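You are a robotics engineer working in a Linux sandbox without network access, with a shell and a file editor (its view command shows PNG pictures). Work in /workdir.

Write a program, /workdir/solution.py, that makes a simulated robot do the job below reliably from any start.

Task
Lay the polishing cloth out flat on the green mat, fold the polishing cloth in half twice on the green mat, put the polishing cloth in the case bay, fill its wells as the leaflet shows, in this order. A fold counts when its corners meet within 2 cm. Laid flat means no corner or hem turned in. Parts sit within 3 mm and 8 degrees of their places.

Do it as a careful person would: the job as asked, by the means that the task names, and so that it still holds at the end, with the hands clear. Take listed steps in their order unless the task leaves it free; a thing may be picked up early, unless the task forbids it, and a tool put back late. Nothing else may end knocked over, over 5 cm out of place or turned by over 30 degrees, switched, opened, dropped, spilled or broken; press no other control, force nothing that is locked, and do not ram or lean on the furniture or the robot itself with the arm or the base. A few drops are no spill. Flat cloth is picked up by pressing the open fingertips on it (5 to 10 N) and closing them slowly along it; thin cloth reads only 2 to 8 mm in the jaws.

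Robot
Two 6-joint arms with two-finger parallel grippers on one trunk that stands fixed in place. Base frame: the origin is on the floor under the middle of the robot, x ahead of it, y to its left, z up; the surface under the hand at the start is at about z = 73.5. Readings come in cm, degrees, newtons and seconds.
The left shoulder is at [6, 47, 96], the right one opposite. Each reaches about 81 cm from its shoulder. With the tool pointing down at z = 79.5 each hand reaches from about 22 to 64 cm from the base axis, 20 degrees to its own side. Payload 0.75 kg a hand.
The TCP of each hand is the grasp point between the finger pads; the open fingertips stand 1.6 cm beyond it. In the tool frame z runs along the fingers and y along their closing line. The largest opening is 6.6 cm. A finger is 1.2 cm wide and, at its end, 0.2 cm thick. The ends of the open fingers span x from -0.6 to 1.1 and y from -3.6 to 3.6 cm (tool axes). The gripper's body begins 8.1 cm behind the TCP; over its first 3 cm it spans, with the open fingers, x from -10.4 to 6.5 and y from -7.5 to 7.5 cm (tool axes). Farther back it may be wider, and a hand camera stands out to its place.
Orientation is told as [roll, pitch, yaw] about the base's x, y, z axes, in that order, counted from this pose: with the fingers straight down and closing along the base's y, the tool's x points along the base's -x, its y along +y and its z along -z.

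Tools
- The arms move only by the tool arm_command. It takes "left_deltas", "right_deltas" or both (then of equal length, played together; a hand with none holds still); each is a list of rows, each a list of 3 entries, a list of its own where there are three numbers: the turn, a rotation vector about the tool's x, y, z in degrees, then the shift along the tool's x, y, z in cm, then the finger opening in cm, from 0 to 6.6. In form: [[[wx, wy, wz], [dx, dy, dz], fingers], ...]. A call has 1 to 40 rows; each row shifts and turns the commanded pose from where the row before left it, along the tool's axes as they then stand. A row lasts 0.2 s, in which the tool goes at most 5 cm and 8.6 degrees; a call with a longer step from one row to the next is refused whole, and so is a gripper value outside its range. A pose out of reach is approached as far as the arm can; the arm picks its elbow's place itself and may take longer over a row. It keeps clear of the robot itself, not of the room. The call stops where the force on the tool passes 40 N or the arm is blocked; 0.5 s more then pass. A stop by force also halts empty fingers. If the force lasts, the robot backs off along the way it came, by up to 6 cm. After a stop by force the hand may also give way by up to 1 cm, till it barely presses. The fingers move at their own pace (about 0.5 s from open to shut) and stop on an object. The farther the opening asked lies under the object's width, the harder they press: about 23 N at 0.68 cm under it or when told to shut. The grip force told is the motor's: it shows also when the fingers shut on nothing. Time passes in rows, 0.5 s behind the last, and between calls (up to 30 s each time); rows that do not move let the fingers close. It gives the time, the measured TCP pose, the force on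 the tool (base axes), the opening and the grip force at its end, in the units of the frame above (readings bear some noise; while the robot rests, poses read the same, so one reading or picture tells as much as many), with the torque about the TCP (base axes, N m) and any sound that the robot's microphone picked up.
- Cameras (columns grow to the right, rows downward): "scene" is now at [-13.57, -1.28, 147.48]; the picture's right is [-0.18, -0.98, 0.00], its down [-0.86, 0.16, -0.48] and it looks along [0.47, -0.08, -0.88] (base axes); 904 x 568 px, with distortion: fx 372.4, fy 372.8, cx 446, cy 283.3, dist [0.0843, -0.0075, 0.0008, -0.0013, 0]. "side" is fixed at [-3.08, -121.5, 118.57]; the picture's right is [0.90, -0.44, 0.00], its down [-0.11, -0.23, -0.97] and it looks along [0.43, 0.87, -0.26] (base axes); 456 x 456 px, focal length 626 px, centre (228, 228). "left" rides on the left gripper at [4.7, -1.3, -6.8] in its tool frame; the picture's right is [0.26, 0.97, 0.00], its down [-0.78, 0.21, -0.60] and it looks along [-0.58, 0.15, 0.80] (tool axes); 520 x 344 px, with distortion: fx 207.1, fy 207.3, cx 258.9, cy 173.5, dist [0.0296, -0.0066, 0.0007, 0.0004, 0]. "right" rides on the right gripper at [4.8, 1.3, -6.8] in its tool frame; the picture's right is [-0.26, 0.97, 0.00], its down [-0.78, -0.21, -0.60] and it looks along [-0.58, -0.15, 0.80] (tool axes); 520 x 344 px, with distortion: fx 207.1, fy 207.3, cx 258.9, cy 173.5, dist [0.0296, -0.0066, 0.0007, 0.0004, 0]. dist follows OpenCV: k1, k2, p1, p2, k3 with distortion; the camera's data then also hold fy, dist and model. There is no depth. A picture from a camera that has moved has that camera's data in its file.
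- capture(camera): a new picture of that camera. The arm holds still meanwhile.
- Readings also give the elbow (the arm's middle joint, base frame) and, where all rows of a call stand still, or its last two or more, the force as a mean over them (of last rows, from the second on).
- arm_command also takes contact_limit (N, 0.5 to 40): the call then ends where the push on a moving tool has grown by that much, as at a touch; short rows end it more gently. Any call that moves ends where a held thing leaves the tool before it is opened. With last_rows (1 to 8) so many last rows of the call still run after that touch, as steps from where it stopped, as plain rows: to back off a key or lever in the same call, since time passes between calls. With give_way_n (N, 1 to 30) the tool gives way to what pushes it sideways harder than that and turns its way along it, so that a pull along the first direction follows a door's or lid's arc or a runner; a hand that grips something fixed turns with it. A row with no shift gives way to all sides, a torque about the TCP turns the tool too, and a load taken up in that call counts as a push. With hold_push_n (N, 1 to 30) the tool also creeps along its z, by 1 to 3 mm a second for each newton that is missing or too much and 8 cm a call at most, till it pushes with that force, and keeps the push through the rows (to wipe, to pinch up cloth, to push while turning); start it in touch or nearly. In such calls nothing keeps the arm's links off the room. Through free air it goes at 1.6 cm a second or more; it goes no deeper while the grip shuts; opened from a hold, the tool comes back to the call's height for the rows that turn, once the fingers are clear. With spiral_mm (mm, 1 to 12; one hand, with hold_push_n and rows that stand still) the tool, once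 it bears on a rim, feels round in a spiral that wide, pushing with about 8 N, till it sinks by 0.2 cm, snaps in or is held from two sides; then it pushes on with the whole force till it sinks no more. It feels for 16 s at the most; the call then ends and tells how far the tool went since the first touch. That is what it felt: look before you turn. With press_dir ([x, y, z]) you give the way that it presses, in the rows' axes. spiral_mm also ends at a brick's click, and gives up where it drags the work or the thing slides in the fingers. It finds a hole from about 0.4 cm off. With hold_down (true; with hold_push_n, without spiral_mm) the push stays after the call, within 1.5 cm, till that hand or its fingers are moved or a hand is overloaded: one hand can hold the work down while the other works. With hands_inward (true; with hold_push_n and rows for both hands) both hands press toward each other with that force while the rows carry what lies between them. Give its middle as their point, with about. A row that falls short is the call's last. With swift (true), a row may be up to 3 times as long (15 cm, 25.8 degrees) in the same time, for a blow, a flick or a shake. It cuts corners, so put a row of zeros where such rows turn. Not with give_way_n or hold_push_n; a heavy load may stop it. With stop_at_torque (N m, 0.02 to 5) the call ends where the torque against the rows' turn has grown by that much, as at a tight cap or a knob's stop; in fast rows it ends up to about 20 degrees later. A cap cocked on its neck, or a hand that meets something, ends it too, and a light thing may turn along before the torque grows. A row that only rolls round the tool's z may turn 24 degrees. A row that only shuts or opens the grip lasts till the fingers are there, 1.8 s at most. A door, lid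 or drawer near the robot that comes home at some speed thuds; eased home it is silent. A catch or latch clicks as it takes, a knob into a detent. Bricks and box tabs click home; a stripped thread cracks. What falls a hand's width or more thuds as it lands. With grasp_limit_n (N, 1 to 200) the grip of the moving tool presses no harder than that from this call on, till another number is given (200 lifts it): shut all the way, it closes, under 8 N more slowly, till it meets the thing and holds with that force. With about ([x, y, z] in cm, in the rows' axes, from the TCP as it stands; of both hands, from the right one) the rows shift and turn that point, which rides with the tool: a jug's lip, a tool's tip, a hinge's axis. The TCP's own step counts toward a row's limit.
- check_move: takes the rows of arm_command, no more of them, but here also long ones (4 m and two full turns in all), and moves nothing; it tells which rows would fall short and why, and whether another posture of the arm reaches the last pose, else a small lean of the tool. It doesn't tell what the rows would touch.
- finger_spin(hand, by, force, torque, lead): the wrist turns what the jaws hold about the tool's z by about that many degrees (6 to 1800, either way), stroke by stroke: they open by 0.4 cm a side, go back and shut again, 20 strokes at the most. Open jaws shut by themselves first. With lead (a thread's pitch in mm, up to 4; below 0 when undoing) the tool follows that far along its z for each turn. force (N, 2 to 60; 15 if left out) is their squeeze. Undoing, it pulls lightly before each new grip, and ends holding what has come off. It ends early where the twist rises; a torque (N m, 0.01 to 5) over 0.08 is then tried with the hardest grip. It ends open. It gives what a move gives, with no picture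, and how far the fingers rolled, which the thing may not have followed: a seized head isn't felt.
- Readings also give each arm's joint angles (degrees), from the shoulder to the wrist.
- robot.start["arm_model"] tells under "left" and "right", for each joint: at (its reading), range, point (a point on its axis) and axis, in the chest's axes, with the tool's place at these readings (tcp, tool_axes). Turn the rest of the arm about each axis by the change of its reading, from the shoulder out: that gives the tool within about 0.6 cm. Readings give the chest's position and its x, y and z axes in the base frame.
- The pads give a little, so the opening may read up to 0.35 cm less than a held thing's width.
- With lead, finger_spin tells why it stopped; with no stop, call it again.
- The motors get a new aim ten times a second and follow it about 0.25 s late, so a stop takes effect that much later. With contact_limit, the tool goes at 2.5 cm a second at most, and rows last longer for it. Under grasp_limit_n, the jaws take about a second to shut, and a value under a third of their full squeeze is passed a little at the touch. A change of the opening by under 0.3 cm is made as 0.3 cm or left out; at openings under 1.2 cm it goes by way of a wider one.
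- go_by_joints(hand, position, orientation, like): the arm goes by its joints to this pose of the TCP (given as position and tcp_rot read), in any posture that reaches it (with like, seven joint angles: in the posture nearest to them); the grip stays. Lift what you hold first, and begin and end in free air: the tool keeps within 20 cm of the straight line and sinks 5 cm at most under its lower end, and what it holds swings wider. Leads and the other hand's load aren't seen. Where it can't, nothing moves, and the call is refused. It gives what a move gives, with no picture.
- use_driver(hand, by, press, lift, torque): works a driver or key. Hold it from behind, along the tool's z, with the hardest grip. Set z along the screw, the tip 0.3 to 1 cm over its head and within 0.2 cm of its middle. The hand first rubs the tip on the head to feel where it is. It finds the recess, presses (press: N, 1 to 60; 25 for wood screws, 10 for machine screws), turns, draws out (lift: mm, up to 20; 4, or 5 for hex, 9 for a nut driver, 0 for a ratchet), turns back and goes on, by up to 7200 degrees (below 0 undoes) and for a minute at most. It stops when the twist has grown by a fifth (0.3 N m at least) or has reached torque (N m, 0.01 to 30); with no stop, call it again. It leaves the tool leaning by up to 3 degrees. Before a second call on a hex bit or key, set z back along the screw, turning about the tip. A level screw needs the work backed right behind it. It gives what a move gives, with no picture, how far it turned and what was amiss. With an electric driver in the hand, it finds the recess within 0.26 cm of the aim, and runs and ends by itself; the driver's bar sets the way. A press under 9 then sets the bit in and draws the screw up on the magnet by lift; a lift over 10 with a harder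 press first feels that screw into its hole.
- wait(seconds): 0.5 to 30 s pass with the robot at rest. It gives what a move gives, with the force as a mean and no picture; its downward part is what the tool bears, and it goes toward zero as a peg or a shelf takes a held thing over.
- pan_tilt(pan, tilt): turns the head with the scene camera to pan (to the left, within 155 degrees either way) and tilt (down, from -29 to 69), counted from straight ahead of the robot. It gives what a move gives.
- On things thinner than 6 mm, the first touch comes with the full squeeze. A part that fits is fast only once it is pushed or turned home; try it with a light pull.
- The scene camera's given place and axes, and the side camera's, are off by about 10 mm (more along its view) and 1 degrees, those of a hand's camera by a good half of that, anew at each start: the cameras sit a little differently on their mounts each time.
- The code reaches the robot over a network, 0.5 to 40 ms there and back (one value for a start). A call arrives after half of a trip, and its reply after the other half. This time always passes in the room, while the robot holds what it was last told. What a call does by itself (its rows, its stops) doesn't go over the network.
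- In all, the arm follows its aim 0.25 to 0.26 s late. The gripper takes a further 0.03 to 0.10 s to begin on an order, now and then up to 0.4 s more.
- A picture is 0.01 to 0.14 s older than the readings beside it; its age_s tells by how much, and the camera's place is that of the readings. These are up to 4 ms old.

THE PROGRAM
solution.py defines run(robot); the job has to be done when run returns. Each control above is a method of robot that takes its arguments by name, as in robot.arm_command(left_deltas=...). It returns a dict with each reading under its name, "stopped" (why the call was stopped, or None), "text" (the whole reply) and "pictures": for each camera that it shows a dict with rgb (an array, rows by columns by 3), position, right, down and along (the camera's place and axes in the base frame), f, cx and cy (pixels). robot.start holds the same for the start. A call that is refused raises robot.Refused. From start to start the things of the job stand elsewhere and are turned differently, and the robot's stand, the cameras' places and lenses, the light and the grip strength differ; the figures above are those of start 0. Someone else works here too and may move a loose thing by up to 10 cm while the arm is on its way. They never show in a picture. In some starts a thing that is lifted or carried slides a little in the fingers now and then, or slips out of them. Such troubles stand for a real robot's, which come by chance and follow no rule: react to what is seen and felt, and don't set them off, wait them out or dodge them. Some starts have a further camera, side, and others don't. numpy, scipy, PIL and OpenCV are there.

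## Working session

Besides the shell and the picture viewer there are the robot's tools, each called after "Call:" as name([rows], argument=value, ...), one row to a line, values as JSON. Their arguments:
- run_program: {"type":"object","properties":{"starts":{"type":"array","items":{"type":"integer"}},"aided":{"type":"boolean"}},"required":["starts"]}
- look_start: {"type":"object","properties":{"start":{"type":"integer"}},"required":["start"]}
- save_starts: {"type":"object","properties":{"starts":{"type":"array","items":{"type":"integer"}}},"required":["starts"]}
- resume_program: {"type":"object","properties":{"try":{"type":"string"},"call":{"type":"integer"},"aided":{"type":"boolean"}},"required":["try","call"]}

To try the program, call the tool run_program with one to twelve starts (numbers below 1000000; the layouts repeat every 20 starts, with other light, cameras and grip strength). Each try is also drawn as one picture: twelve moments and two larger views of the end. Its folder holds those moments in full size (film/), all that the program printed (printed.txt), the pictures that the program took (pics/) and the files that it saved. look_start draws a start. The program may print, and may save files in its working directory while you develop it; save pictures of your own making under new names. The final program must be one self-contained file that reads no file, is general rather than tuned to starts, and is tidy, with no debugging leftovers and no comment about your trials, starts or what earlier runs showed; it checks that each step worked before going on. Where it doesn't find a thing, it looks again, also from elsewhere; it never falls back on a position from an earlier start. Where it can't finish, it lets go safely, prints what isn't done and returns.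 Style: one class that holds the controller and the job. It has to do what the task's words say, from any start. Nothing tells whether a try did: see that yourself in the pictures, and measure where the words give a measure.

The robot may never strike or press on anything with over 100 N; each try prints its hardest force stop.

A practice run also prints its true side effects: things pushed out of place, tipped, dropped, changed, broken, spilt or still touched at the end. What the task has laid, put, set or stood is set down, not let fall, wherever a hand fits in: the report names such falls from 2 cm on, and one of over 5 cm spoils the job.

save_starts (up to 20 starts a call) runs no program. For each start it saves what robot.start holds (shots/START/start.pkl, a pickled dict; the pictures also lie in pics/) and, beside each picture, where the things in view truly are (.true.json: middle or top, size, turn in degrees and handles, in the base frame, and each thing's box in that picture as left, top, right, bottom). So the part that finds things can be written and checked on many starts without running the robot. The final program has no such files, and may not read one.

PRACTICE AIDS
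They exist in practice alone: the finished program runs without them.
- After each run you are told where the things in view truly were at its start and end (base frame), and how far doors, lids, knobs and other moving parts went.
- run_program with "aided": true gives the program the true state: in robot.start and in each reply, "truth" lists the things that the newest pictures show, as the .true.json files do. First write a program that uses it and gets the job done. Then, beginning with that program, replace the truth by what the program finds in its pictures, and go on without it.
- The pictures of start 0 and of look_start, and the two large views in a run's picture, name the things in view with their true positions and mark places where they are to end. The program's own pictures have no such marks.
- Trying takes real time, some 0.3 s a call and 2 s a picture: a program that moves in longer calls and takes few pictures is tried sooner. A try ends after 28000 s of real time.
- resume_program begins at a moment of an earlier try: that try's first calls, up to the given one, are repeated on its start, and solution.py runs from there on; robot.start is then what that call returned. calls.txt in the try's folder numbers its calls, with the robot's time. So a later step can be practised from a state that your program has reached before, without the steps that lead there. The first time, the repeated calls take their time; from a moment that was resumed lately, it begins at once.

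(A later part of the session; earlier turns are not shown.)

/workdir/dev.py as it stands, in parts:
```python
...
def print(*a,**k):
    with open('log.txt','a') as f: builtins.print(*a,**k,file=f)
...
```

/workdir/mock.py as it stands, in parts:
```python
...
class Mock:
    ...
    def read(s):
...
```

```bash
cd /workdir && sed -n 560,1010p solution.py
```

```text
            found = [self.edge_hits(guess, p, out, width, strength) for p, _, out, strength in edges]
            hits, _, rating = (np.concatenate(column) for column in zip(*found))
            good = rating > 0
            if good.sum() < 12:
                return change, np.zeros(len(points), bool)
            tangent = unit(self.project(guess, points + along * 1e-2) - self.project(guess, points))
            across = tangent[:, ::-1] * vec(1, -1)

            def misses(x):
                return ((self.project(self.moved(camera, x), points) - hits) * across).sum(1)

            def costs(x, scale):
                off = misses(x * spread)[good] / max(scale, 0.5)
                return np.r_[np.sign(off) * np.sqrt(np.log1p(off ** 2)), x / 2]

            for scale in (width / 3, width / 8):
                change = spread * least_squares(costs, change / np.maximum(spread, 1e-9), args=(scale,), max_nfev=15).x
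            seen = good & (np.abs(misses(change)) < 1.2)
        return change, seen

    # ----------------------------------------------------------- calibration

    @staticmethod
    def finger_edges(opening):
        """Points on the fingertips' outline as the hand's camera sees it, with tangents and normals."""
        points, along, outward = [], [], []
        for side in (1, -1):
            front, back = vec(0.486, opening / 2, 0), vec(-0.486, opening / 2 - 0.01, -0.02)
            rim = front + vec(0, 0.19, 0)
            for a, b, out in ((front, back, vec(0, -1, 0)), (rim, rim + vec(0.62, 1.27, -3), vec(1, 0, 0.2)),
                              (back, back + vec(-1.09, 0.31, -3), vec(-0.3, -1, 0))):
                mirror = vec(1, side, 1)
                points += [(a + (b - a) * f) * mirror for f in np.linspace(0.15, 0.85, 8)]
                along += [(b - a) * mirror] * 8
                outward += [out * mirror] * 8
        return np.array(points), np.array(along), np.array(outward)

    def calibrate_mount(self, camera):
        """Find where a hand's camera sits from its view of the open fingers."""
        hand = camera["name"]
        view = dict(camera, at=self.told_mount[hand][0], axes=self.told_mount[hand][1])
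        points, along, outward = self.finger_edges(self.reading[hand + "_opening"])
        normals = unit(self.project(view, points + outward * 1e-2) - self.project(view, points))
        light = cv2.GaussianBlur(np.log(view["rgb"][..., 1] + 25), (0, 0), 2)
        axis = np.arange(-2.2, 2.21, 0.17)
        shifts = np.stack(np.meshgrid(axis, axis, axis), -1).reshape(-1, 3)
        pixels = self.project(view, points[None] - shifts[:, None])
        contrast = self.sample(light, pixels + 3 * normals) - self.sample(light, pixels - 3 * normals)
        view["at"] = view["at"] + shifts[np.clip(contrast, 0, 0.6).mean(1).argmax()]

        def brighter(inside, outside):
            return 1.0 * (outside[..., 1] > 1.25 * inside[..., 1] + 4)

        change, seen = self.fit_camera(view, [(points, along, outward, brighter)], (6, 3, 2),
                                       vec(1, 1, 1, 0.2, 0.2, 0.2))
        if seen.mean() < 0.7:
            return False
        view = self.moved(view, change)
        self.mount[hand] = (view["at"], view["axes"])
        return True

    def on_mat(self, x, y, z=MAT_Z):
        return at_height(self.mat + self.mat_axes @ vec(x, y, 0), z)

    def mat_edges(self):
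        def green_to_wood(inside, outside):
            red, blue = self.chroma(outside)
            return 1.0 * ((self.chroma(inside)[0] < -0.22) & (inside[..., 1] > 35) & (red > -0.14) & (red < 0.26)
                          & (blue < -0.06) & (outside[..., 0] > 1.35 * inside[..., 0]))

        edges = []
        for angle in (0, 90, 180, 270):
            out, along = self.mat_axes @ toward(angle), self.mat_axes @ toward(angle + 90)
            points = self.mat + out * MAT / 2 + along * np.linspace(-17.5, 17.5, 30)[:, None]
            edges.append((points, np.tile(along, (30, 1)), np.tile(out, (30, 1)), green_to_wood))
        return edges

    def fit_to_mat(self, camera, widths, spread):
        """The change that puts the camera right by the mat's edges, or None if too few show."""
        change, seen = self.fit_camera(camera, self.mat_edges(), widths, spread)
        sides = np.sort(seen.reshape(4, -1).sum(1))
        return change if sides[1] >= 7 and sides.sum() >= 45 else None

    def balance_colours(self, camera):
        """Set a camera's gains so that the mat has its known colour."""
        grid = np.array([[self.on_mat(x, y) for x in range(-16, 17, 2)] for y in range(-16, 17, 2)])
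        colours = self.sample(camera["rgb"], self.project(camera, grid)).reshape(-1, 3)
        colours = colours[(self.chroma(colours)[0] < -0.25) & (colours[:, 1] > 55)]
        if len(colours) > 30:
            gains = vec(71, 114, 94) / np.median(colours, 0)
            self.gains[camera["name"]] = self.gains[camera["name"]] * gains / gains[1]

    def find_mat(self, camera):
        red, _ = self.chroma(cv2.GaussianBlur(camera["rgb"], (0, 0), 1.2))
        green = (red < -0.27) & (camera["rgb"][..., 1] > camera["rgb"][..., 2]) & (camera["rgb"][..., 1] > 45)
        green = cv2.morphologyEx(green.astype(np.uint8), cv2.MORPH_OPEN, np.ones((3, 3), np.uint8))
        outlines = cv2.findContours(green, cv2.RETR_EXTERNAL, cv2.CHAIN_APPROX_NONE)[0]
        for outline in sorted(outlines, key=cv2.contourArea, reverse=True)[:3]:
            points = self.on_plane(camera, outline[:, 0], MAT_Z)[:, :2].astype(np.float32)
            centre, size, angle = cv2.minAreaRect(points)
            if max(abs(s - MAT) for s in size) < 4:
                self.mat, self.mat_axes = at_height(centre, MAT_Z), turn(UP * wrap(angle, 90))
                return True
        return False

    def calibrate_head(self):
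        """Find the mat and set the scene camera right by it."""
        for pan, tilt in ((0, 48), (15, 44), (-15, 52)):
            self.reading = self.robot.pan_tilt(pan=pan, tilt=tilt)
            camera = self.look("scene")
            if self.find_mat(camera):
                change = self.fit_to_mat(camera, (6, 3, 2), vec(1, 1, 1, 0.7, 0.7, 1.5))
                if change is not None:
                    self.head_error, self.gaze = change, vec(pan, tilt)
                    self.balance_colours(self.moved(camera, change))
                    return True
        return False

    def calibrate_arm(self, hand):
        """Look at the mat from two places to learn the camera's mount and the arm's error."""
        side = SIDE[hand]
        mounted = False
        for x, y, z, yaw in ((-12, 9, 25, -30), (3, 15, 25, -90), (-13, 12, 20, -60), (-8, 14, 30, -45)):
            point = self.on_mat(x, y * side, TABLE_Z + z)
            axes = self.leaning(hand, point, yaw * side)
            if axes is None:
                continue
            self.move(hand, point, axes, OPEN, 4.8, rest=2)
            camera = self.look(hand)
            mounted = mounted or self.calibrate_mount(camera)
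            camera = self.mounted(camera, self.true_pose(hand, *camera["read"]))
            change = self.fit_to_mat(camera, (26, 12, 5, 2), vec(1, 1, 0.7, 3, 3, 3)) if mounted else None
            if change is not None:
                camera = self.moved(camera, change)
                self.note_arm_error(hand, camera["read"], self.pose_behind(camera))
                if len(self.arm_errors[hand]) == 1:
                    self.balance_colours(camera)
                else:
                    break
        self.park(hand)
        return bool(self.arm_errors[hand])

    # ------------------------------------------------------ seeing the cloth

    def behind_fingers(self, camera):
        """The pixels of a hand's picture that its fingers cover."""
        point, axes = self.pose_behind(camera)
        gap = self.reading[camera["name"] + "_opening"] / 2
        shape = np.array([[x, gap + y, z] for xs, ys, z in (((-0.6, 0.6), (-0.1, 0.3), 0.1), ((-2.4, 1.7), (0, 2.4), -5))
                          for x in xs for y in ys])
        covered = np.zeros(camera["rgb"].shape[:2], np.uint8)
        for side in (1, -1):
            pixels = self.project(camera, point + (shape * vec(1, side, 1)) @ axes.T)
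            cv2.fillConvexPoly(covered, cv2.convexHull(np.clip(pixels, -999, 1999).astype(np.int32)), 1)
        return covered

    def cloth_outline(self, camera, centre=None, z=MAT_Z + 0.1):
        """The cloth's outline from above, anticlockwise in steps of 0.2, and which of it is in plain view.

        With a centre, only the part near it. None if no cloth shows.
        """
        if centre is None:
            cell, (x, y) = 0.125, np.meshgrid(np.arange(-30, 32, 0.125), np.arange(-24, 52, 0.125))
        else:
            middle = (centre - self.mat) @ self.mat_axes
            cell, (x, y) = 0.06, np.meshgrid(*(middle[i] + np.arange(-11, 11, 0.06) for i in (0, 1)))
        ground = np.stack([x, y, np.full_like(x, z - MAT_Z)], -1) @ self.mat_axes.T + self.mat
        pixels = self.project(camera, ground)
        rgb = cv2.GaussianBlur(self.sample(camera["rgb"], pixels), (0, 0), 1)
        plain = 1 - (self.behind_fingers(camera) if camera["name"] in HANDS else 0 * camera["rgb"][..., 0])
        plain = (self.sample(plain.astype(np.float32), pixels) > 0.99).astype(np.uint8)
        red, blue = self.chroma(rgb)
        over_mat = np.maximum(abs(x), abs(y)) < MAT / 2 - 0.6
        mask = np.where(over_mat, (red > 0.06) & (rgb[..., 0] > 35), (red > 0.29) & (red - blue > 0.62)) & plain
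        mask = cv2.morphologyEx(mask, cv2.MORPH_CLOSE, np.ones((5, 5), np.uint8))
        outlines = cv2.findContours(mask, cv2.RETR_EXTERNAL, cv2.CHAIN_APPROX_NONE)[0]
        outline = max(outlines, key=cv2.contourArea, default=None)
        if outline is None or cv2.contourArea(outline) * cell ** 2 < (60 if centre is None else 6):
            return None
        if cv2.contourArea(outline, oriented=True) < 0:
            outline = outline[::-1]
        cells = outline[:, 0, 1], outline[:, 0, 0]
        plain = cv2.erode(plain, np.ones((7, 7), np.uint8), borderValue=0)[cells]
        points = sum(np.roll(ground[cells], shift, 0) for shift in (-2, -1, 0, 1, 2)) / 5
        length = np.r_[0, np.cumsum(norm(np.roll(points, -1, 0) - points))]
        stations = np.arange(0, length[-1], 0.2)
        points = np.stack([np.interp(stations, length[:-1], points[:, i]) for i in range(3)], -1)
        return points, np.interp(stations, length[:-1], plain) > 0.9

    @staticmethod
    def corners_of(outline):
        """The outline's corners: tip, inward heading, angle, blunt (tip to outline) and both straight runs."""
        points, plain = outline
        ahead, behind = (unit(np.roll(points, shift, 0) - points) for shift in (-12, 12))
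        sharp = np.where(np.cross(ahead, behind)[:, 2] > 0, (ahead * behind).sum(1), -1)
        peaks = sharp >= np.max([np.roll(sharp, shift) for shift in range(-10, 11)], 0)
        corners = []
        for i in np.flatnonzero(peaks & (sharp > -0.75) & plain):
            lines = []
            for way in (1, -1):
                run = (i + way * np.arange(4, 160)) % len(points)
                near = points[run[:15]][plain[run[:15]]]
                if len(near) < 7:
                    break
                along = np.linalg.svd(near - near.mean(0))[2][0]
                along = along * np.sign(along @ (near[-1] - near[0]))
                off = np.abs(np.cross(along, points[run] - near.mean(0))[:, 2])
                bent = np.flatnonzero(off > 0.25 + 0.016 * np.arange(len(run)))
                lines.append((near.mean(0), along, 0.2 * (4 + (bent[0] if len(bent) else len(run)))))
            if len(lines) < 2 or lines[0][1] @ lines[1][1] < -0.95:
                continue
            (a, u, run_ahead), (b, v, run_behind) = lines
            tip = a + u * np.cross(b - a, v)[2] / np.cross(u, v)[2] if u @ v < 0.95 else points[i] - u
            blunt = norm(points - tip).min()
            corners.append({"tip": tip if blunt < 0.8 else points[i], "yaw": heading(u + v), "blunt": blunt,
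                            "angle": np.degrees(np.arccos(u @ v)), "runs": (run_ahead, run_behind)})
        return corners

    @staticmethod
    def corner_doubt(corner):
        """How unlike a true corner of the cloth this is; under 1 it is a good one."""
        return (abs(corner["angle"] - 88) / 25 + max(0, corner["blunt"] - 0.3) / 0.4
                + max(0, 6 - min(corner["runs"])) / 4 + max(0, 12 - max(corner["runs"])) / 20)

    def sight_of(self, outline):
        """The cloth's outline, its corners (the best first), its area and its enclosing box."""
        flat = outline[0][:, :2].astype(np.float32)
        box = cv2.minAreaRect(flat)
        return {"outline": outline[0], "corners": sorted(self.corners_of(outline), key=self.corner_doubt),
                "area": cv2.contourArea(flat), "sides": sorted(box[1]),
                "box": np.array([at_height(p, MAT_Z) for p in cv2.boxPoints(box)])}

    def see_cloth(self):
        """The sight of the cloth round the mat or else in the bay; None if it does not show."""
        for camera in self.scene_views():
            outline = self.cloth_outline(camera) or self.cloth_outline(camera, self.bay(), FLOOR_Z + 0.6)
            sight = outline and self.sight_of(outline)
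            if sight and sight["area"] > 60:
                return sight
        return None

    def layer_step(self, camera, outline, way):
        """How plainly the hem of an upper layer shows, in percent, inside the edge that faces the heading way."""
        inside = np.zeros(camera["rgb"].shape[:2], np.float32)
        cv2.fillPoly(inside, [self.project(camera, outline).round().astype(np.int32)], 1)
        middle, steps = outline.mean(0), []
        band = grid(3.5, 9, 0.1).reshape(-1, 71, 3) + vec(((outline - middle) @ toward(way)).max() - 2.5, 0, 0)
        for slant in range(-12, 13, 4):
            pixels = self.project(camera, middle + band @ turn(UP * (way + slant)).T)
            light = np.log(self.sample(camera["rgb"], pixels) @ vec(1, 0.5, 0) + 5)
            shown = cv2.erode(1.0 * (self.sample(inside, pixels) > 0.99), np.ones((9, 9)))
            fine, broad = (cv2.GaussianBlur(light * shown, (0, 0), width, sigmaY=1)
                           / (cv2.GaussianBlur(shown, (0, 0), width, sigmaY=1) + 1e-6) for width in (0.8, 2.5))
            steps.append(np.abs(cv2.blur((fine - broad) * shown, (1, 50))).max())
        return 100 * max(steps)

    def box_corner(self, sight, way):
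        """The cloth's corner that lies farthest along the heading way; its doubt is high if it is amiss."""
        ideal = max(sight["box"], key=lambda p: p @ toward(way))
        corner = min(sight["corners"], key=lambda c: norm(c["tip"] - ideal), default=None)
        if corner is None or norm(corner["tip"] - ideal) > 4:
            return {"tip": ideal, "yaw": way + 180, "blunt": 4, "angle": 90, "runs": (0, 0)}
        return corner

    def overhang(self, sight):
        return np.abs((sight["outline"] - self.mat) @ self.mat_axes)[:, :2].max() - MAT / 2

    def corner_from_hand(self, hand, corner):
        """The same corner as the hand's camera shows it, or None if the cloth's edge is not there."""
        outline = self.cloth_outline(self.look_placed(hand), corner["tip"])
        if outline is None:
            return None

        def unlike(other):
            return norm(other["tip"] - corner["tip"]) / 3 + abs(wrap(other["yaw"] - corner["yaw"])) / 60

        best = min(self.corners_of(outline), key=unlike, default=None)
        if best and unlike(best) < 1.3:
            return best
        near = outline[0][outline[1] & (norm(outline[0] - corner["tip"]) < 3.5)]
        return dict(corner, tip=near[(near @ toward(corner["yaw"])).argmin()]) if len(near) else None

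    # ----------------------------------------------------- handling the cloth

    def surface(self, point):
        if np.abs((point - self.bay()) @ self.case_axes)[:2].max() < 10:
            return FLOOR_Z
        return MAT_Z if np.abs((point - self.mat) @ self.mat_axes)[:2].max() < MAT / 2 else TABLE_Z

    def corner_spot(self, hand, corner, inset, skew=0):
        """Where and how to pinch a corner with level fingertips, best across its middle line; or None."""
        point = corner["tip"] + toward(corner["yaw"]) * inset
        point = at_height(point, self.surface(point))
        x, y, _ = (corner["tip"] - self.mat) @ self.mat_axes
        if x < 0.7 - TABLE_EDGE or y > TABLE_END - 0.7:
            return None
        out = self.bearing(hand, point)
        options = []
        for change in range(-180, 180, 10):
            yaw = corner["yaw"] + skew + change
            if abs(wrap(yaw - out)) > 130:
                continue
            way = np.sign(np.cos(np.radians(yaw - out)))
            for lean in range(0, 39 if way > 0 else 31, 2):
                if self.reaches(hand, point - UP * 1.2, tool_axes(yaw, lean * way)):
                    if min(self.clearance(point, tool_axes(yaw, lean * way), opening) for opening in (1, OPEN)) > 0.8:
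                        options.append((lean / 2 + abs(wrap(change, 180)) + abs(wrap(yaw - out)) / 20, yaw, lean * way))
                    break
        return (point, tool_axes(*min(options)[1:])) if options else None

    def pressing_step(self, hand, point):
        """How far the command sinks for a few newtons more; the arm is softer farther out."""
        return np.clip(0.45 * (norm((point - self.shoulder[hand])[:2]) / 50) ** 2, 0.18, 0.45)

    def press(self, points, force, rise=9):
        """Sink the fingertips from just over {hand: point} till the force has risen and reads force, friction included."""
        free = {h: self.reading[h + "_ft_force"][2] for h in points}
        steps = {h: self.pressing_step(h, points[h]) for h in points}
        sunk = dict.fromkeys(points, 0)
        while steps:
            before, way = {h: self.pose(h)[0] - points[h] for h in steps}, {}
            for h, off in before.items():
                step = steps[h] * (1.6 if off[2] > 0.9 and self.reading[h + "_ft_force"][2] - free[h] < 5 else 1)
                sunk[h] += step
                way[h] = (self.aim(h)[0] - UP * step - at_height(off, 0) * 0.6 * (off[2] > 0.6), self.aim(h)[1], None)
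            self.play(self.route([way]))
            for h, off in before.items():
                read, height = self.reading[h + "_ft_force"][2], self.pose(h)[0][2] - points[h][2]
                stalled = off[2] - height < steps[h] / 2
                if read > max(force, free[h] + rise * (1 + 0.55 * (not stalled) + 0.8 * (height > 0.55))) or sunk[h] > 3.2:
                    del steps[h]

    def touch_down(self, spots, force=11):
        """Bring the fingertips down on {hand: (point, axes)} and press them on."""
        sinking, free = dict(spots), None
        for height in (3.2, 2.4, 1.8, 1.3):
            self.steer({h: (point + UP * height, axes) for h, (point, axes) in sinking.items()})
            free = free or {h: self.reading[h + "_ft_force"][2] for h in spots}
            sinking = {h: spot for h, spot in sinking.items() if self.reading[h + "_ft_force"][2] - free[h] < 16}
            if not sinking:
                return
        self.press({h: point for h, (point, _) in sinking.items()}, force)

    def slide(self, goals):
        """Slide the pressing fingertips over the table to {hand: point}."""
        starts = {h: (self.pose(h)[0], *self.aim(h)) for h in goals}
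        ways = {h: at_height(goals[h] - starts[h][0], 0) for h in goals}
        for _ in range(30):
            rests = {h: at_height(goals[h] - self.pose(h)[0], 0) for h in goals}
            rests = {h: rest for h, rest in rests.items() if rest @ unit(ways[h]) > 0.15}
            if not rests:
                break
            most = max(map(norm, rests.values()))
            share, way = np.clip(0.7, 0.3 / most, 3 / most), {}
            for h, rest in rests.items():
                start, aimed, axes = starts[h]
                gone = at_height(self.pose(h)[0] - start, 0)
                drift = gone - unit(ways[h]) * (gone @ unit(ways[h]))
                point = at_height(self.aim(h)[0] + rest * share - drift * 0.5, self.pose(h)[0][2] + aimed[2] - start[2])
                way[h] = (point, axes, None)
            if not self.play(self.route([way], 1)):
                break

    def lift_off(self, *hands):
        """Take the sideways push off the pressing fingertips, then lift them."""
        ends = {h: (self.pose(h)[0], *self.aim(h)) for h in hands}
        self.play(self.route([{h: (at_height(end, aimed[2]), axes, None) for h, (end, aimed, axes) in ends.items()},
                              {h: (end + UP * 3.5, axes, None) for h, (end, _, axes) in ends.items()}], 0.9))

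    def holds_all(self):
        return all(map(self.holds, HANDS))

    def correct_touch(self, spots, tolerance):
        """Set pressing fingertips down anew where they have missed {hand: (point, axes)}."""
        for _ in range(2):
            misses = {h: at_height(spots[h][0] - self.pose(h)[0], 0) for h in spots}
            aims = {h: self.aim(h) for h in spots if norm(misses[h]) > tolerance}
            if not aims:
                return
            self.play(self.route([{h: (point + misses[h] * share + UP * lift, axes, None) for h, (point, axes) in aims.items()}
                                  for share, lift in ((0, 2.6), (1, 2.6), (1, 0))], 0.7))

    def pinch(self, spots, force, tolerance=0.6):
        """Press the open fingers on {hand: (point, axes)}, shut them and lift a little; True if all hold."""
        self.touch_down(spots, force)
        self.correct_touch(spots, tolerance)
        light = {h: point for h, (point, _) in spots.items() if self.reading[h + "_ft_force"][2] < force - 1}
        self.press(light, force, 0)
        if any(norm(self.pose(h)[0] - spots[h][0]) > 3.5 for h in spots):
            self.lift_off(*spots)
            return False
        eased = {h: (self.aim(h)[0] + UP * 0.6 * self.pressing_step(h, spots[h][0]), self.aim(h)[1], 0) for h in spots}
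        if not self.play(self.route([eased, eased])):
            self.press({h: point for h, (point, _) in spots.items()}, force)
            self.grip({h: [0, 0] for h in spots})
        self.play(self.route([{h: (point + UP * 2.6, axes, 0) for h, (point, axes) in spots.items()}], 0.8))
        self.grip({h: [0] for h in spots})
        return all(map(self.holds, spots))

    def corner_spots(self, corners, inset, skew=0):
        """Spots for pinching {hand: corner} with the grippers clear of each other, or None."""
        spots = {h: self.corner_spot(h, corner, inset, skew) for h, corner in corners.items()}
        if None in spots.values():
            return None
        return spots if self.hands_apart(*(spots.get(h, self.pose(h)) for h in HANDS)) > 2 else None

    def take_corners(self, told, inset=INSET):
        """Pinch {hand: corner} and lift them a little; False if one cannot be had.

        Close to its tip a pinch takes all layers of a corner, farther in only the top one. A hand's camera can
        mistake a raised fold for the corner, so every other try goes by the place told where the two differ much.
        """
        self.tried = self.tried[-6:] + [c["tip"] for c in told.values()]
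        doubts, corners = {h: self.own_doubt(told[h]) for h in told}, told
        for more, skew, wary in ((0, 0, False), (0.3, 0, True), (0.5, 40, False), (0.8, -40, True)):
            spots = self.corner_spots(corners, inset + more, skew)
            if spots is None:
                return False
            self.approach({h: (point + UP * 4.5, axes) for h, (point, axes) in spots.items()}, OPEN)
            corners = {h: self.corner_from_hand(h, told[h]) for h in corners}
            if None in corners.values():
                return False
            corners = {h: told[h] if wary and norm(c["tip"] - told[h]["tip"]) > 1.8 else c for h, c in corners.items()}
            spots = self.corner_spots(corners, inset + more, skew) or spots
            for h in spots:
                self.grip_turn[h] = yaw_of(spots[h][1]) - corners[h]["yaw"]
                self.grip_doubt[h] = min(self.own_doubt(corners[h]), doubts[h])
            self.approach({h: (point + UP * 4, axes) for h, (point, axes) in spots.items()}, 4.6 + 2 * more)
            if self.pinch(spots, 12.5):
                return True
            corners = {h: corners[h] for h in corners if not self.holds(h)}
        return False

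    def held_station(self, hand, point, inward, least=0):
        """The station at which the held corner's middle line points inward, as far as the wrist turns."""
        yaw, out = self.station(hand)[1], self.bearing(hand, point)
        return point, np.clip(yaw + wrap(inward + self.grip_turn[hand] - yaw), out - 140, out + 140), least

    def let_go(self, *hands, opening=5.5, away=0):
        """Open the fingers, shift them by away and lift them off the cloth."""
        self.let_go_at = [(self.pose(h)[0], self.grip_doubt[h]) for h in hands if self.holds(h)]
        self.grip({h: np.minimum([2, 4, 5.5, 5.5], opening) for h in hands})
        aims = {h: self.aim(h) for h in hands}
        self.play(self.route([{h: (point + away + UP * z, axes, None) for h, (point, axes) in aims.items()}
                              for z in (0, 5.5)], 1.7))

    def put_down(self):
        """Lower whatever the hands still hold of the cloth onto the mat, and let go."""
        holding = list(filter(self.holds, HANDS))
        if any(p[2] > MAT_Z + 6 or p[0] < self.mat[0] - TABLE_EDGE + 2 for p, _ in map(self.pose, holding)):
            holding = holding[:1]
```

```bash
cd /workdir && sed -n 1010,1040p solution.py; echo ......; awk '/seeing the parts|the parts/ && /# ---/ {print NR": "$0}' solution.py; grep -n "# ---" solution.py; python3 - <<'EOF'
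import ast,re
t=open('solution.py').read(); tr=ast.parse(t)
for f in ast.walk(tr):
    if isinstance(f,ast.FunctionDef):
        st={n.id for n in ast.walk(f) if isinstance(n,ast.Name) and isinstance(n.ctx,ast.Store)}
        ld={n.id for n in ast.walk(f) if isinstance(n,ast.Name) and isinstance(n.ctx,ast.Load)}
        ar={a.arg for a in f.args.args}-{'self'}
        u=(st|ar)-ld-{'_'}
        if u: print('unused',f.name,u)
        if len(re.findall(r'\b%s\b'%f.name,t))<2: print('never called',f.name)
st={n.attr for n in ast.walk(tr) if isinstance(n,ast.Attribute) and isinstance(n.ctx,ast.Store)}
ld={n.attr for n in ast.walk(tr) if isinstance(n,ast.Attribute) and isinstance(n.ctx,ast.Load) and isinstance(n.value,ast.Name) and n.value.id=='self'}
defs={f.name for f in ast.walk(tr) if isinstance(f,ast.FunctionDef)}
print('attr never read',st-ld); print('undefined attr',ld-st-defs)
for n in tr.body:
    if isinstance(n,ast.Assign):
        for x in ast.walk(n.targets[0]):
            if isinstance(x,ast.Name) and len(re.findall(r'\b%s\b'%x.id,t))<2: print('const unused',x.id)
import builtins,symtable
def walk(tab,glob):
    for s in tab.get_symbols():
        if s.is_global() and s.get_name() not in glob and not hasattr(builtins,s.get_name()): print('undefined',tab.get_name(),s.get_name())
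    for c in tab.get_children(): walk(c,glob)
top=symtable.symtable(t,'s','exec'); walk(top,{s.get_name() for s in top.get_symbols() if s.is_assigned() or s.is_imported() or s.is_namespace()})
print(max(len(l) for l in t.splitlines()), [i+1 for i,l in enumerate(t.splitlines()) if len(l)>135])
print('double blank in class',[t[:m.start()].count('\n') for m in re.finditer(r'\n\n\n    ',t)])
print('no blank before',[t[:m.start()].count('\n') for m in re.finditer(r'[^\n]\n    (# ---|def |@static)',t) if not t[:m.start()+1].endswith('@staticmethod')])
EOF
```

```text
            holding = holding[:1]
            self.grip({OTHER[holding[0]]: [3, OPEN, OPEN]})
            self.park(OTHER[holding[0]])
            self.drag(holding[0], True)
        if holding:
            self.play(self.route([{h: (at_height(self.aim(h)[0], MAT_Z + 0.5), self.aim(h)[1], None) for h in holding}], 1.5))
            self.let_go(*holding)

    def hand_gap(self):
        return norm(self.pose("left")[0] - self.pose("right")[0])

    def draw_taut(self, stations_at, span, most, lag):
        """Part the hands till the cloth between them holds them back by lag; gives the span that it allows."""
        while span < most and self.carry([stations_at(span)], 1) and span - self.hand_gap() < lag and self.holds_all():
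            span += 0.7 if span - self.hand_gap() > lag - 0.7 or 26 < span < 33 else 1.3
        return self.hand_gap() - 0.3

    # ----------------------------------------------------- laying it out flat

    def in_time(self, tries):
        """The tries for as long as there is time left for the cloth."""
        return takewhile(lambda _: self.reading["clock"] < PATIENCE, tries)

    def laying_line(self):
        """The y at which to lay the cloth, and the x up to which the hands then reach its far corners."""
        def rated(y):
            spot = self.corner_spot("right", {"tip": vec(self.mat[0] - 15.5, y - 15.5, MAT_Z), "yaw": 45}, INSET)
            x = self.farthest_hem(y)
            return (abs(y - self.mat[1]) + 4 * max(0, self.mat[0] + 12.5 - x)
                    + (20 if spot is None else abs(wrap(yaw_of(spot[1]) - 45, 180)) / 10)), y, x

......
1678:     # ------------------------------------------ seeing the case and the parts
178:    # ------------------------------------------------------------------ arms
457:    # --------------------------------------------------------------- cameras
580:    # ----------------------------------------------------------- calibration
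702:    # ------------------------------------------------------ seeing the cloth
842:    # ----------------------------------------------------- handling the cloth
1027:    # ----------------------------------------------------- laying it out flat
1396:    # --------------------------------------------------------------- folding
1678:    # ------------------------------------------ seeing the case and the parts
1987:    # ------------------------------------------------------ filling the wells
2162:    # ---------------------------------------------------------------- the job
never called __init__
unused metal {'outside'}
attr never read set()
undefined attr set()
138 [1618]
double blank in class []
no blank before [455]
```

```bash
cd /workdir && cat src/60_parts_sight.py | grep -v "self.trace\|self.peek\|self.debug"
```

```text
    # ------------------------------------------ seeing the case and the parts

    def colour_maps(self, camera):
        """For each colour of the parts and the case, how much each pixel has it; judged against the table's wood."""
        rgb = cv2.GaussianBlur(camera["rgb"], (0, 0), 0.6)
        red, blue = self.chroma(rgb)
        light = np.log(rgb[..., 1] + 4)
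        wood = (abs(red - 0.08) < 0.08) & (abs(blue + 0.23) < 0.09) & (light > 4.4)
        for values, usual in ((red, 0.08), (blue, -0.23), (light, 5.0)):
            values -= np.median(values[wood]) if wood.sum() > 500 else usual
        lit, neutral = above(light, -2.2, 0.4), above(0.27, abs(red), 0.1)
        maps = {"red": above(red + blue, 0.4, 0.3) * above(red, 0.2, 0.15),
                "green": above(-red - blue, 0.35, 0.3) * above(0.15, blue, 0.1) * above(-red, 0.2, 0.15),
                "blue": above(blue - red, 0.6, 0.3) * above(blue, 0.2, 0.1),
                "yellow": above(-blue, 0.3, 0.3) * above(0.25, abs(red), 0.1) * above(light, -0.9, 0.3),
                "brown": above(red - blue, 0.09, 0.1) * above(-light, 0.2, 0.25) * above(0.3, abs(red), 0.1),
                "cool": above(blue - red, 0.15, 0.15) * above(blue, 0.08, 0.08) * lit,
                "dark": above(-light, 0.7, 0.5) * neutral * above(blue, -0.2, 0.1)}
        maps["slate"] = np.maximum(maps["cool"] * neutral, maps["dark"])
        maps["grey"] = maps["cool"] * neutral * above(light, -0.4, 0.3)
        maps["plain"] = np.ones_like(light)
        if camera["name"] in HANDS:
            maps["plain"] -= self.behind_fingers(camera)
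        return {colour: (values * maps["plain"]).astype(np.float32) for colour, values in maps.items()}

    def likeness(self, camera, maps, name, feet, axes):
        """How well a part with these feet and axes fits the picture: about 1 where it is, 0 elsewhere."""
        sunk = CASE_Z - FLOOR_Z if feet[0, 2] == FLOOR_Z else 0
        bands = [(max(low, sunk), high, radius, colour) for low, high, radius, colour in PARTS[name]["bands"] if colour]
        view = unit(camera["at"] - feet - axes * bands[-1][1] / 2)
        end_on = (view * axes).sum(-1)
        near = unit(view - axes * end_on[:, None] + 1e-6)
        frame = np.stack([near, np.cross(axes, near), axes * np.ones_like(near)], 1)
        side_on = np.sqrt(1 - end_on ** 2)
        total, weights = 0, 0

        def seen(colour, points):
            pixels = self.project(camera, feet[:, None] + np.array(points, float) @ frame)
            return self.sample(maps[colour], pixels).mean(1), self.sample(maps["plain"], pixels).mean(1)

        def ring(radius, z, angles):
            return [toward(angle) * radius + UP * z for angle in angles]

        for low, high, radius, colour in bands:
            heights = low + (high - low) * vec(0.2, 0.5, 0.8)
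            patches = [([p for z in heights for p in ring(radius, z, (-55, -15, 15, 55))],
                        [p for z in heights for p in ring(radius + 0.35, z, (-90, 90))], (high - low) * side_on)]
            if high == bands[-1][1]:
                patches.append((ring(radius - 0.2, high, range(0, 360, 30)) + ring(radius / 2, high, range(0, 360, 90)),
                                ring(radius + 0.35, high, range(90, 271, 20)), 1.6 * radius * np.maximum(end_on, 0)))
            if low == 0:
                patches.append((ring(radius, 0.25, (-45, -15, 15, 45)), ring(radius + 0.4, -0.1, (-45, -15, 15, 45)), 0.6))
            for inside, outside, size in patches:
                (match, shown), (spill, _) = seen(colour, inside), seen(colour, outside)
                weight = size * (2 if high == bands[-1][1] else 1)
                total, weights = total + weight * (match - spill * shown), weights + weight * (0.3 + 0.7 * shown)
        return total / weights

    def search_part(self, camera, maps, name, feet, axis=UP):
        """The likeliest of these feet, refined, and its likeness."""
        for step in (0.25, 0.06, None):
            scores = self.likeness(camera, maps, name, feet, axis)
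            foot = feet[scores > scores.max() - 0.01].mean(0) if step is None else feet[scores.argmax()]
            if step:
                feet = foot + grid(5 * step, 5 * step, step)
        return foot, scores.max()

    def in_case(self, x, y, z=CASE_Z):
        return at_height(self.case + self.case_axes @ vec(x, y, 0), z)

    def bay(self):
        return self.in_case(*BAY[:2], FLOOR_Z)

    def search_case(self, camera, maps, centres, yaws):
        """The likeliest of these places of the case by its grey block of wells: (likeness, centre, yaw)."""
        wells = np.array([part["well"] for part in PARTS.values()])
        block = vec(0, -9.8, 0) + grid(9.45, 4.65, 1.55)
        block = block[(norm(block[:, None, :2] - wells[:, :2]) - wells[:, 2]).min(1) > 0.35]
        around = vec(0, -9.8, 0) + grid(10.8, 6, 1.2)
        around = around[(around[:, 0] > 10.5) | (abs(around[:, 1] + 9.8) > 5.5)]
        holes = np.array([vec(x, y, 0) + toward(angle) * radius / 2 for x, y, radius in wells for angle in (0, 120, 240)])
        options = []
        for yaw in yaws:
            grey = [self.sample(maps["grey"], self.project(camera, centres[:, None] + points @ turn(UP * yaw).T)).mean(1)
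                    for points in (block, around, holes)]
            scores = grey[0] - 0.7 * grey[1] - 0.5 * grey[2]
            options.append((scores.max(), centres[scores > scores.max() - 0.005].mean(0), yaw))
        return max(options, key=lambda option: option[0])

    def case_edges(self, camera, focus=None):
        """The rims of the empty wells and of their block; the well of the part named as focus counts most."""
        def grey(colours):
            red, blue = self.chroma(colours)
            return (abs(red) < 0.16) & (blue > -0.1) & (blue < 0.25) & (colours[..., 1] > 50)

        def hole(inside, outside):
            return 1.0 * (grey(outside) & (outside[..., 1] > 1.2 * inside[..., 1]) & (abs(self.chroma(inside)[0]) < 0.25))

        def near_side(inside, outside):
            return 1.0 * (grey(inside) & grey(outside) & (inside[..., 1] > 1.12 * outside[..., 1] + 4))

        def far_side(inside, outside):
            return 1.0 * (grey(inside) & (inside[..., 1] > 80) & ((inside[..., 1] > 1.2 * outside[..., 1])
                          | (self.chroma(inside)[1] - self.chroma(outside)[1] > 0.12)))

        def rim(inside, outside):
            return 1.0 * ((outside[..., 1] > 1.5 * inside[..., 1]) & (self.chroma(outside)[1] < -0.1))

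        edges = []
        for name in (name for name in PARTS if name not in self.seated):
            x, y, radius = PARTS[name]["well"]
            out = np.array([toward(angle) for angle in range(0, 360, 3 if name == focus else 12)])
            edges.append((self.in_case(x, y, FLOOR_Z + WELL_DEPTH) + out * radius, np.cross(UP, out), out, hole))
        for start, end, count in (((10, -15), (10, -4.6), 14), ((10, -4.6), (-10, -4.6), 22), ((-10, -4.6), (-10, -15), 14),
                                  ((-10, -15), (10, -15), 22), ((10, -4.6), (10, 15), 14)):
            strength, z = (rim, CASE_Z + 0.2) if end[1] > 0 else (far_side, CASE_Z)
            start, end = self.in_case(*start, z), self.in_case(*end, z)
            if (camera["at"] - start) @ unit(np.cross(end - start, UP)) > 1:
                strength = near_side
            along = np.tile(end - start, (count, 1))
            edges.append((start + along * np.linspace(0.04, 0.96, count)[:, None], along, np.cross(along, UP), strength))
        return edges

    def covered(self, camera, places):
        """The pixels that the fingers and the parts at {name: (foot, axis)} cover."""
        covered = self.behind_fingers(camera) if camera["name"] in HANDS else np.zeros(camera["rgb"].shape[:2], np.uint8)
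        for name, (foot, axis) in places.items():
            across = unit(np.cross(axis, vec(1, 0.1, 0.2)))
            ring = np.array([turn(axis * angle) @ across for angle in range(0, 360, 30)])
            for low, high, radius, _ in PARTS[name]["bands"]:
                points = np.concatenate([foot + axis * z + ring * (radius + 0.08) for z in (low, high)])
                if name in self.seated:
                    points[:, 2] = np.maximum(points[:, 2], CASE_Z)
                if ((points - camera["at"]) @ camera["axes"][:, 2]).min() > 1:
                    pixels = np.clip(self.project(camera, points), -999, 1999).astype(np.int32)
                    cv2.fillConvexPoly(covered, cv2.convexHull(pixels), 1)
        return covered

    def seat(self, name):
        """Where a part's foot stands in its well."""
        return self.in_case(*PARTS[name]["well"][:2], FLOOR_Z)

    def seats(self):
        return {name: (self.seat(name), UP) for name in self.seated}

    def fit_to_case(self, camera, widths, spread, held=None):
        """The change that puts the camera right by the case's edges, and how many points on them show."""
        places = self.seats()
        if held:
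            point, axes = self.pose_behind(camera)
            places[held] = (point + axes @ self.held[0], axes @ self.held[1])
        plain = 1 - self.covered(camera, places)
        change, seen = self.fit_camera(dict(camera, rgb=camera["rgb"] * plain[..., None]),
                                       self.case_edges(camera, held), widths, spread)
        return change, seen.sum()

    def find_case(self, camera, maps, centres, yaws):
        """Look for the case at these places; False if it does not show."""
        likeness, centre, yaw = self.search_case(camera, maps, centres, yaws)
        if likeness < 0.3:
            return False
        self.case, self.case_axes = centre, turn(UP * yaw)
        change, seen = self.fit_to_case(camera, (5, 3, 2), vec(3, 3, 0, 0, 0, 3))
        if seen >= 30:
            back = turn(-UP * change[5])
            self.case = at_height(camera["at"] + back @ (centre - camera["at"] - change[:3]), CASE_Z)
            self.case_axes = back @ self.case_axes
        return True

    def find_part(self, camera, maps, name, feet=None):
        """Place a part by this picture, among these feet or else anywhere beside the case; False if it does not show."""
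        if feet is None:
            feet = self.on_mat(-2, -34, TABLE_Z) + grid(22, 32, 0.5)
            feet = feet[(np.abs((feet - self.case) @ self.case_axes)[:, :2] > vec(10.5, 15.5)).any(1)]
        plain = 1 - self.covered(camera, self.places)
        foot, likeness = self.search_part(camera, {colour: values * plain for colour, values in maps.items()}, name, feet)
        if likeness > 0.4:
            self.places[name] = (foot, UP)
        return likeness > 0.4

    def survey(self, held=None, crooked=None):
        """Find the case and the parts on the table, or crooked in their well; False if the case does not show."""
        for camera in self.scene_views():
            maps = self.colour_maps(camera)
            if self.find_case(camera, maps, self.on_mat(5, -38, CASE_Z) + grid(14, 16, 0.8), range(-40, 41, 5)):
                break
        else:
            return False
        self.places = self.seats()
        for name in (name for name in PARTS if name not in self.seated + [held]):
            if not (name == crooked and self.find_part(camera, maps, name, self.seat(name) + grid(3, 3, 0.5))):
                self.find_part(camera, maps, name)
        return True

    def look_round(self, name):
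        """Search for a part that the head does not see with the right hand's camera; False if it does not show."""
        for x, y in ((-17, -27), (-17, -47), (-2, -22), (-2, -52)):
            point = self.on_mat(x, y, TABLE_Z + 22)
            axes = self.leaning("right", point)
            if axes is not None:
                self.approach({"right": (point, axes)}, OPEN)
                camera = self.look("right")
                if self.find_part(camera, self.colour_maps(camera), name):
                    return True
        return False

    def fit_cylinder(self, view, name):
        """How a part sits between the fingers by the edges of its rings: (foot, axis), or None if they do not show."""
        rgb = cv2.GaussianBlur(view["rgb"], (0, 0), 1)
        level = cv2.GaussianBlur(rgb, (0, 0), 5).mean(-1, keepdims=True) + 12
        gx, gy = (cv2.Sobel(rgb, -1, *order, scale=1 / 8) / level for order in ((1, 0), (0, 1)))
        slopes = np.stack([(gy * gy).mean(-1), -2 * (gx * gy).mean(-1), (gx * gx).mean(-1)], -1)
        foot, axis = self.held
        near = unit(np.cross(axis, np.cross(view["at"] - foot, axis)))
        frame = np.stack([near, np.cross(axis, near), axis])
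        arcs = [(z, radius, angle) for z, radius, half in PARTS[name]["rings"]
                for angle in np.linspace(-half, half, 20)]
        weights = np.array([2.0 if z == 0 or half == 180 else 1 for z, _, half in PARTS[name]["rings"]]).repeat(20)
        points = foot + np.array([toward(angle) * radius + UP * z for z, radius, angle in arcs]) @ frame
        along = np.array([toward(angle + 90) for _, _, angle in arcs]) @ frame
        u, v = unit(self.project(view, points + along * 1e-2) - self.project(view, points)).T
        change = np.zeros(4)
        for halves, counts in (((1.2, 0, 1.6, 24), (25, 1, 17, 17)), ((0.15, 0.1, 0.3, 3), (7, 5, 7, 7)),
                               ((0.05, 0.04, 0.1, 1), (5, 5, 5, 5))):
            steps = np.meshgrid(*(np.linspace(-half, half, count) for half, count in zip(halves, counts)))
            changes = change + np.stack(steps, -1).reshape(-1, 4)
            moved = points @ turn(changes[:, 3:] * vec(0, -1, 0)) + changes[:, None, :3]
            pixels = self.project(view, moved)
            slope = np.sqrt(np.abs((self.sample(slopes, pixels) * np.stack([u * u, u * v, v * v], -1)).sum(-1)))
            slope[:, :20] *= above(pixels[:, 30, 1] - pixels[:, 10, 1], 4, 2)[:, None]  # the ring over it may hide the foot
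            scores = slope / (slope + 0.05) @ weights / weights.sum()
            best = (scores - 0.02 * np.minimum(norm(changes / vec(0.5, 0.2, 0.5, 2.5)), 8)).argmax()
            change = changes[best]
        tilt = turn(vec(0, change[3], 0))
        return (tilt @ foot + change[:3], tilt @ axis) if scores[best] > 0.42 else None

    def blower_edges(self, view, foot, axis):
        """The outlines of the held dust blower's stem, bulb and nozzle, where they do not cover each other."""
        def red(inside, outside):
            inside, outside = (np.add(*self.chroma(colours)) for colours in (inside, outside))
            return 1.0 * ((inside > 0.35) & (outside < inside * 0.45))

        def metal(inside, outside):
            return 1.0 * (np.add(*self.chroma(inside)) < 0.2)

        across = unit(np.cross(vec(0, 1, 0), axis))
        ring = np.array([toward(angle) for angle in range(0, 360, 8)]) @ [across, np.cross(axis, across) * SQUEEZE, axis]
        shapes = [np.concatenate([foot + axis * z + ring * radius for z, radius in piece]) for piece in BLOWER]
        pixels = [self.project(view, shape).astype(np.float32) for shape in shapes]
        hulls, edges = [cv2.convexHull(p, returnPoints=False)[:, 0] for p in pixels], []
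        outlines = [p[hull] for p, hull in zip(pixels, hulls)]
        for shape, hull, outline, strength in zip(shapes, hulls, outlines, (red, red, metal)):
            length = np.r_[0, np.cumsum(norm(np.roll(outline, -1, 0) - outline))]
            points = np.stack([np.interp(np.arange(0, length[-1], 3), length[:-1], values, period=length[-1])
                               for values in shape[hull].T], -1)
            along = unit(np.roll(points, -1, 0) - np.roll(points, 1, 0))
            free = [all(other is outline or cv2.pointPolygonTest(other, tuple(p), True) < -2 for other in outlines)
                    for p in self.project(view, points)]
            if any(free):
                edges.append((points[free], along[free], unit(np.cross(along, points - view["at"]))[free], strength))
        return edges

    def fit_blower(self, view):
        """How the dust blower sits between the fingers, where its bulb may also roll: (foot, axis), or None."""
        middle, axis = self.held[0] + self.held[1] * BULB, self.held[1]
        for widths, pieces in (((18, 10), 2), ((8, 5), 3), ((4, 2), 3)):
            edges = self.blower_edges(view, middle - axis * BULB, axis)[:pieces]
            change, seen = self.fit_camera(dict(view, pivot=middle), edges, widths, vec(0.4, 0.06, 0.4, 6, 10, 0))
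            back = turn(-change[3:])
            middle, axis = middle - back @ change[:3], back @ axis
        return (middle - axis * BULB, axis) if seen.mean() > 0.45 else None

    def place_by_case(self):
        """Look at the case with the right hand to learn that arm's error there; False if it does not show."""
        for x, y, z in ((-13, -8, 90), (-15, -3, 93), (-11, -13, 88)):
            point = self.in_case(x, y, z)
            axes = self.leaning("right", point, 0)
            if axes is not None:
                self.approach({"right": (point, axes)}, None)
                if self.look_at_case((18, 9, 4, 2), (1, 1, 0.6, 1.5, 1.5, 2)):
                    return True
        return False

    def look_at_case(self, widths, spread, held=None, play=0):
        """Learn the right arm's error anew from the case in its hand's picture; False if too little of it shows.

        The held part is placed anew as well, if it has shifted in the fingers by more than play.
        """
        camera = self.look("right")
        if held:
            view = dict(camera, at=self.mount["right"][0], axes=self.mount["right"][1])
            place = self.fit_cylinder(view, held) if "rings" in PARTS[held] else self.fit_blower(view)
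            if place and norm(place[0] - self.held[0]) > play:
                self.held = place
        change, seen = self.fit_to_case(camera, widths, vec(*spread), held)
        self.last_camera = self.moved(camera, change)
        if seen >= 25:
            self.note_arm_error("right", camera["read"], self.pose_behind(self.moved(camera, change)))
        return seen >= 25

    def stands_crooked(self, name):
        """Whether the hand's camera, over the well, shows the part off its seat."""
        camera = self.look("right")
        change, seen = self.fit_to_case(camera, (7, 3, 2), vec(0.5, 0.5, 0.15, 0.3, 0.3, 0.7))
        camera = self.moved(camera, change)
        maps = self.colour_maps(camera)
        maps["slate"] -= maps["grey"]
        foot, likeness = self.search_part(camera, maps, name, self.seat(name) + grid(1.2, 1.2, 0.3))
        return likeness > 0.5 and norm(foot - self.seat(name)) > (1.2 if seen < 25 else 0.7 if "rings" in PARTS[name] else 0.45)
```

```bash
cd /workdir && cat src/70_parts.py | grep -v "self.trace\|self.peek\|self.debug"
```

```text
    # ------------------------------------------------------ filling the wells

    @staticmethod
    def tips_on(name, foot, axes):
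        """Where the fingertips are when a tool with these axes holds a part that stands at foot."""
        return foot + UP * (PARTS[name]["grip"] + 0.8 * -axes[2, 2]) + axes[:, 2] * 0.8

    @staticmethod
    def width_of(name):
        return 2 * max(radius for _, _, radius, _ in PARTS[name]["bands"])

    def grasp_axes(self, name, foot, lean, spare):
        """The tool's axes, with this lean, that hold the part at foot best clear of the others; or None."""
        options = []
        for change in range(-100, 101, 10):
            axes = tool_axes(self.bearing("right", foot) + change, lean)
            tips = self.tips_on(name, foot, axes)
            if all(self.reaches("right", tips + UP * z, axes) for z in (-1, 4)):
                room = self.clearance(tips, axes, self.width_of(name) + spare, [name])
                options.append((min(room, spare / 2) - abs(change) / 100, axes))
        return max(options, key=lambda option: option[0])[1] if options else None

    def part_from_hand(self, name, reach):
        """Place a part anew by the right hand's picture; False if it is not within reach of where it was."""
        camera = self.look("right")
        foot, likeness = self.search_part(camera, self.colour_maps(camera), name,
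                                          self.places[name][0] + grid(reach, reach, 0.3))
        if likeness > 0.4:
            self.places[name] = (foot, UP)
        return likeness > 0.4

    def take_part(self, name):
        """Grip a standing part with the lean that its well needs, and lift it; False if it is not held."""
        hand, part = "right", PARTS[name]
        lean = next((lean for lean in range(0, 46, 3) if self.grasp_axes(name, self.seat(name) + UP, lean, 1) is not None), None)
        axes = None if lean is None else self.grasp_axes(name, self.places[name][0], lean, 2)
        if axes is None:
            return False
        over = part["bands"][-1][1] - part["grip"] + 1.6
        opening = self.width_of(name) + 2

        def tips(height):
            return self.tips_on(name, self.places[name][0], axes) + UP * height

        self.approach({hand: (at_height(tips(0), TRAVEL_Z - 2), axes)}, OPEN)
        axes = self.grasp_axes(name, self.places[name][0], lean, 2) if self.part_from_hand(name, 4) else None
        if axes is None:
            return False
        self.approach({hand: (tips(over + 0.8), axes)}, opening)
        self.steer({hand: (tips(over), axes)})
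        if not self.part_from_hand(name, 1.5):
            return False
        for height in np.r_[np.arange(over - 0.5, 0.3, -1.1), 0.2, 0]:
            self.steer({hand: (tips(height), axes)})
        self.grip({hand: [0, 0, 0]})
        point, turned = self.pose(hand)
        foot, upright = turned.T @ (self.places[name][0] - point), turned.T @ UP
        upright = unit(upright * vec(1, 0, 1))
        self.held = (foot * vec(1, 0, 1), upright)
        self.move(hand, at_height(self.aim(hand)[0], TRAVEL_Z - 3 + part["grip"]), step=2.5)
        del self.places[name]
        self.lean = lean
        return self.holds_part(name)

    def holds_part(self, name):
        if self.reading["right_opening"] < self.width_of(name) * 0.6:
            self.held = None
        return self.held is not None

    def held_place(self):
        point, axes = self.pose("right")
        return point + axes @ self.held[0], axes @ self.held[1]

    def holding_pose(self, foot, axes):
        """The hand's pose, near these axes, that holds the part upright with its foot there."""
        axis = axes @ self.held[1]
        axes = turn(unit(np.cross(axis, UP)) * np.degrees(np.arccos(np.clip(axis[2], -1, 1)))) @ axes
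        return foot - axes @ self.held[0], axes

    def hold_over(self, seat, heights, axes):
        for height in heights:
            self.steer({"right": self.holding_pose(seat + UP * (WELL_DEPTH + height), axes)})

    def lower_into(self, seat):
        """Lower the held part into its well till it meets something; gives how high over its seat it then is.

        The joints stick and slip under small corrections but repeat a whole stroke well, so the stroke
        is rehearsed over the well till it ends at its middle, and only then carried through.
        """
        hand, mark = "right", seat + UP * (WELL_DEPTH + 0.55)
        end, axes = self.aim(hand)
        end = end + mark - self.held_place()[0]
        out = self.bearing(hand, seat)
        aside = UP * 2.4 - toward(out) * 0.9 + toward(out + 90) * 1.1

        def stroke(depth):
            self.play(self.route([{hand: (point, axes, None)} for point in
                                  (end + UP * 2, end + aside, end + aside, end + UP * 1.6, end - UP * depth)], 0.55))

        log = []
        for count in range(6):
            stroke(0)
            miss = self.held_place()[0] - mark
            log.append("%s F%.0f" % (miss.round(2), self.reading["right_ft_force"][2]))
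            end = end - miss * (1 if count < 2 else 0.6)
            if norm(miss[:2]) < 0.08 and count:
                break
        free, end = self.reading[hand + "_ft_force"][2], end - toward(out) * 0.14  # the wrist trails outward
        stroke(1.1)
        for count in range(11):
            miss, push = self.held_place()[0] - seat, self.reading[hand + "_ft_force"][2] - free
            log.append("%s F%.0f" % (miss.round(2), self.reading["right_ft_force"][2]))
            on_rim = miss[2] > WELL_DEPTH - 0.45
            if count > 4 if on_rim else push > 7:
                break
            shift = UP * np.clip((push - 4) / 12, -0.3, 0.3) - unit(at_height(miss, 0)) * 0.25 if on_rim else -UP * 0.4
            self.move(hand, self.aim(hand)[0] + shift)
        return self.held_place()[0][2] - seat[2]

    def has_room(self, name, point, axes):
        """Whether the hand, holding that part, gets to this pose clear of the other parts."""
        return self.reaches("right", point, axes, 1) and self.clearance(point, axes, self.width_of(name), [name]) > -0.3

    def aim_at_well(self, name):
        """Bring the held part down over its well, looking three times; False if it is lost or cannot be aimed."""
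        hand, seat = "right", self.seat(name)
        axes = self.grasp_axes(name, seat + UP, self.lean, 1.2)
        if axes is None:
            return False
        point = at_height(self.holding_pose(seat, axes)[0], TRAVEL_Z - 3 + PARTS[name]["grip"]) - toward(yaw_of(axes)) * 2
        high = self.leaning(hand, point, yaw_of(axes), self.lean)
        self.approach({hand: (point, axes if high is None else high)}, 0)
        if not (self.holds_part(name) and self.look_at_case((16, 8, 3, 2), (1, 1, 0.5, 1.2, 1.2, 1.5), name)):
            return False
        point, upright = self.holding_pose(seat, axes)
        if norm(rotvec(upright @ axes.T)) > 12 and not self.has_room(name, point, upright):
            return False
        self.move(hand, point + UP * (WELL_DEPTH + 6), upright, step=2)
        self.hold_over(seat, (5, 4.5), axes)
        if not self.look_at_case((7, 3, 2), (0.5, 0.5, 0.15, 0.3, 0.3, 0.7), name, 0.25):
            return False
        self.hold_over(seat, (3.3, 2.4), axes)
        seen = self.look_at_case((3, 2), (0.2, 0.2, 0, 0, 0, 0.3), name, 0.25)
        return seen and self.holds_part(name)

    def insert_part(self, name):
        """Stand the held part in its well and let go; False if it is lost or does not go in."""
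        for _ in range(3):
            if self.aim_at_well(name) and self.lower_into(self.seat(name)) < 0.8 and self.holds_part(name):
                self.release_part()
                return True
            self.rise()
            if not self.holds_part(name):
                break
            self.survey(name)
        return False

    def stand_back(self, name, home):
        """Stand the held part where it was, or on the mat if the hand has no room there."""
        poses = [self.holding_pose(foot, tool_axes(self.bearing("right", foot) + change, self.lean))
                 for foot in (home, self.on_mat(-8, -11), self.on_mat(2, -11)) for change in (0, 30, -30, 60)]
        point, axes = next((pose for pose in poses if self.has_room(name, *pose)), poses[0])
        self.approach({"right": (point + UP * 2.5, axes)}, None)
        for height in (1.5, 0.7, 0.2, -0.1, -0.2):
            self.steer({"right": (point + UP * height, axes)})
        self.release_part()

    def rise(self):
        start, turned = self.pose("right")
        for height in (0.5, 1.5, 3, 5):
            self.steer({"right": (start + UP * height, turned)})
        self.move("right", self.aim("right")[0] + UP * 4)

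    def release_part(self):
        self.grip({"right": [self.reading["right_opening"] + 1.3] * 2})
        self.held = None
        self.rise()
```

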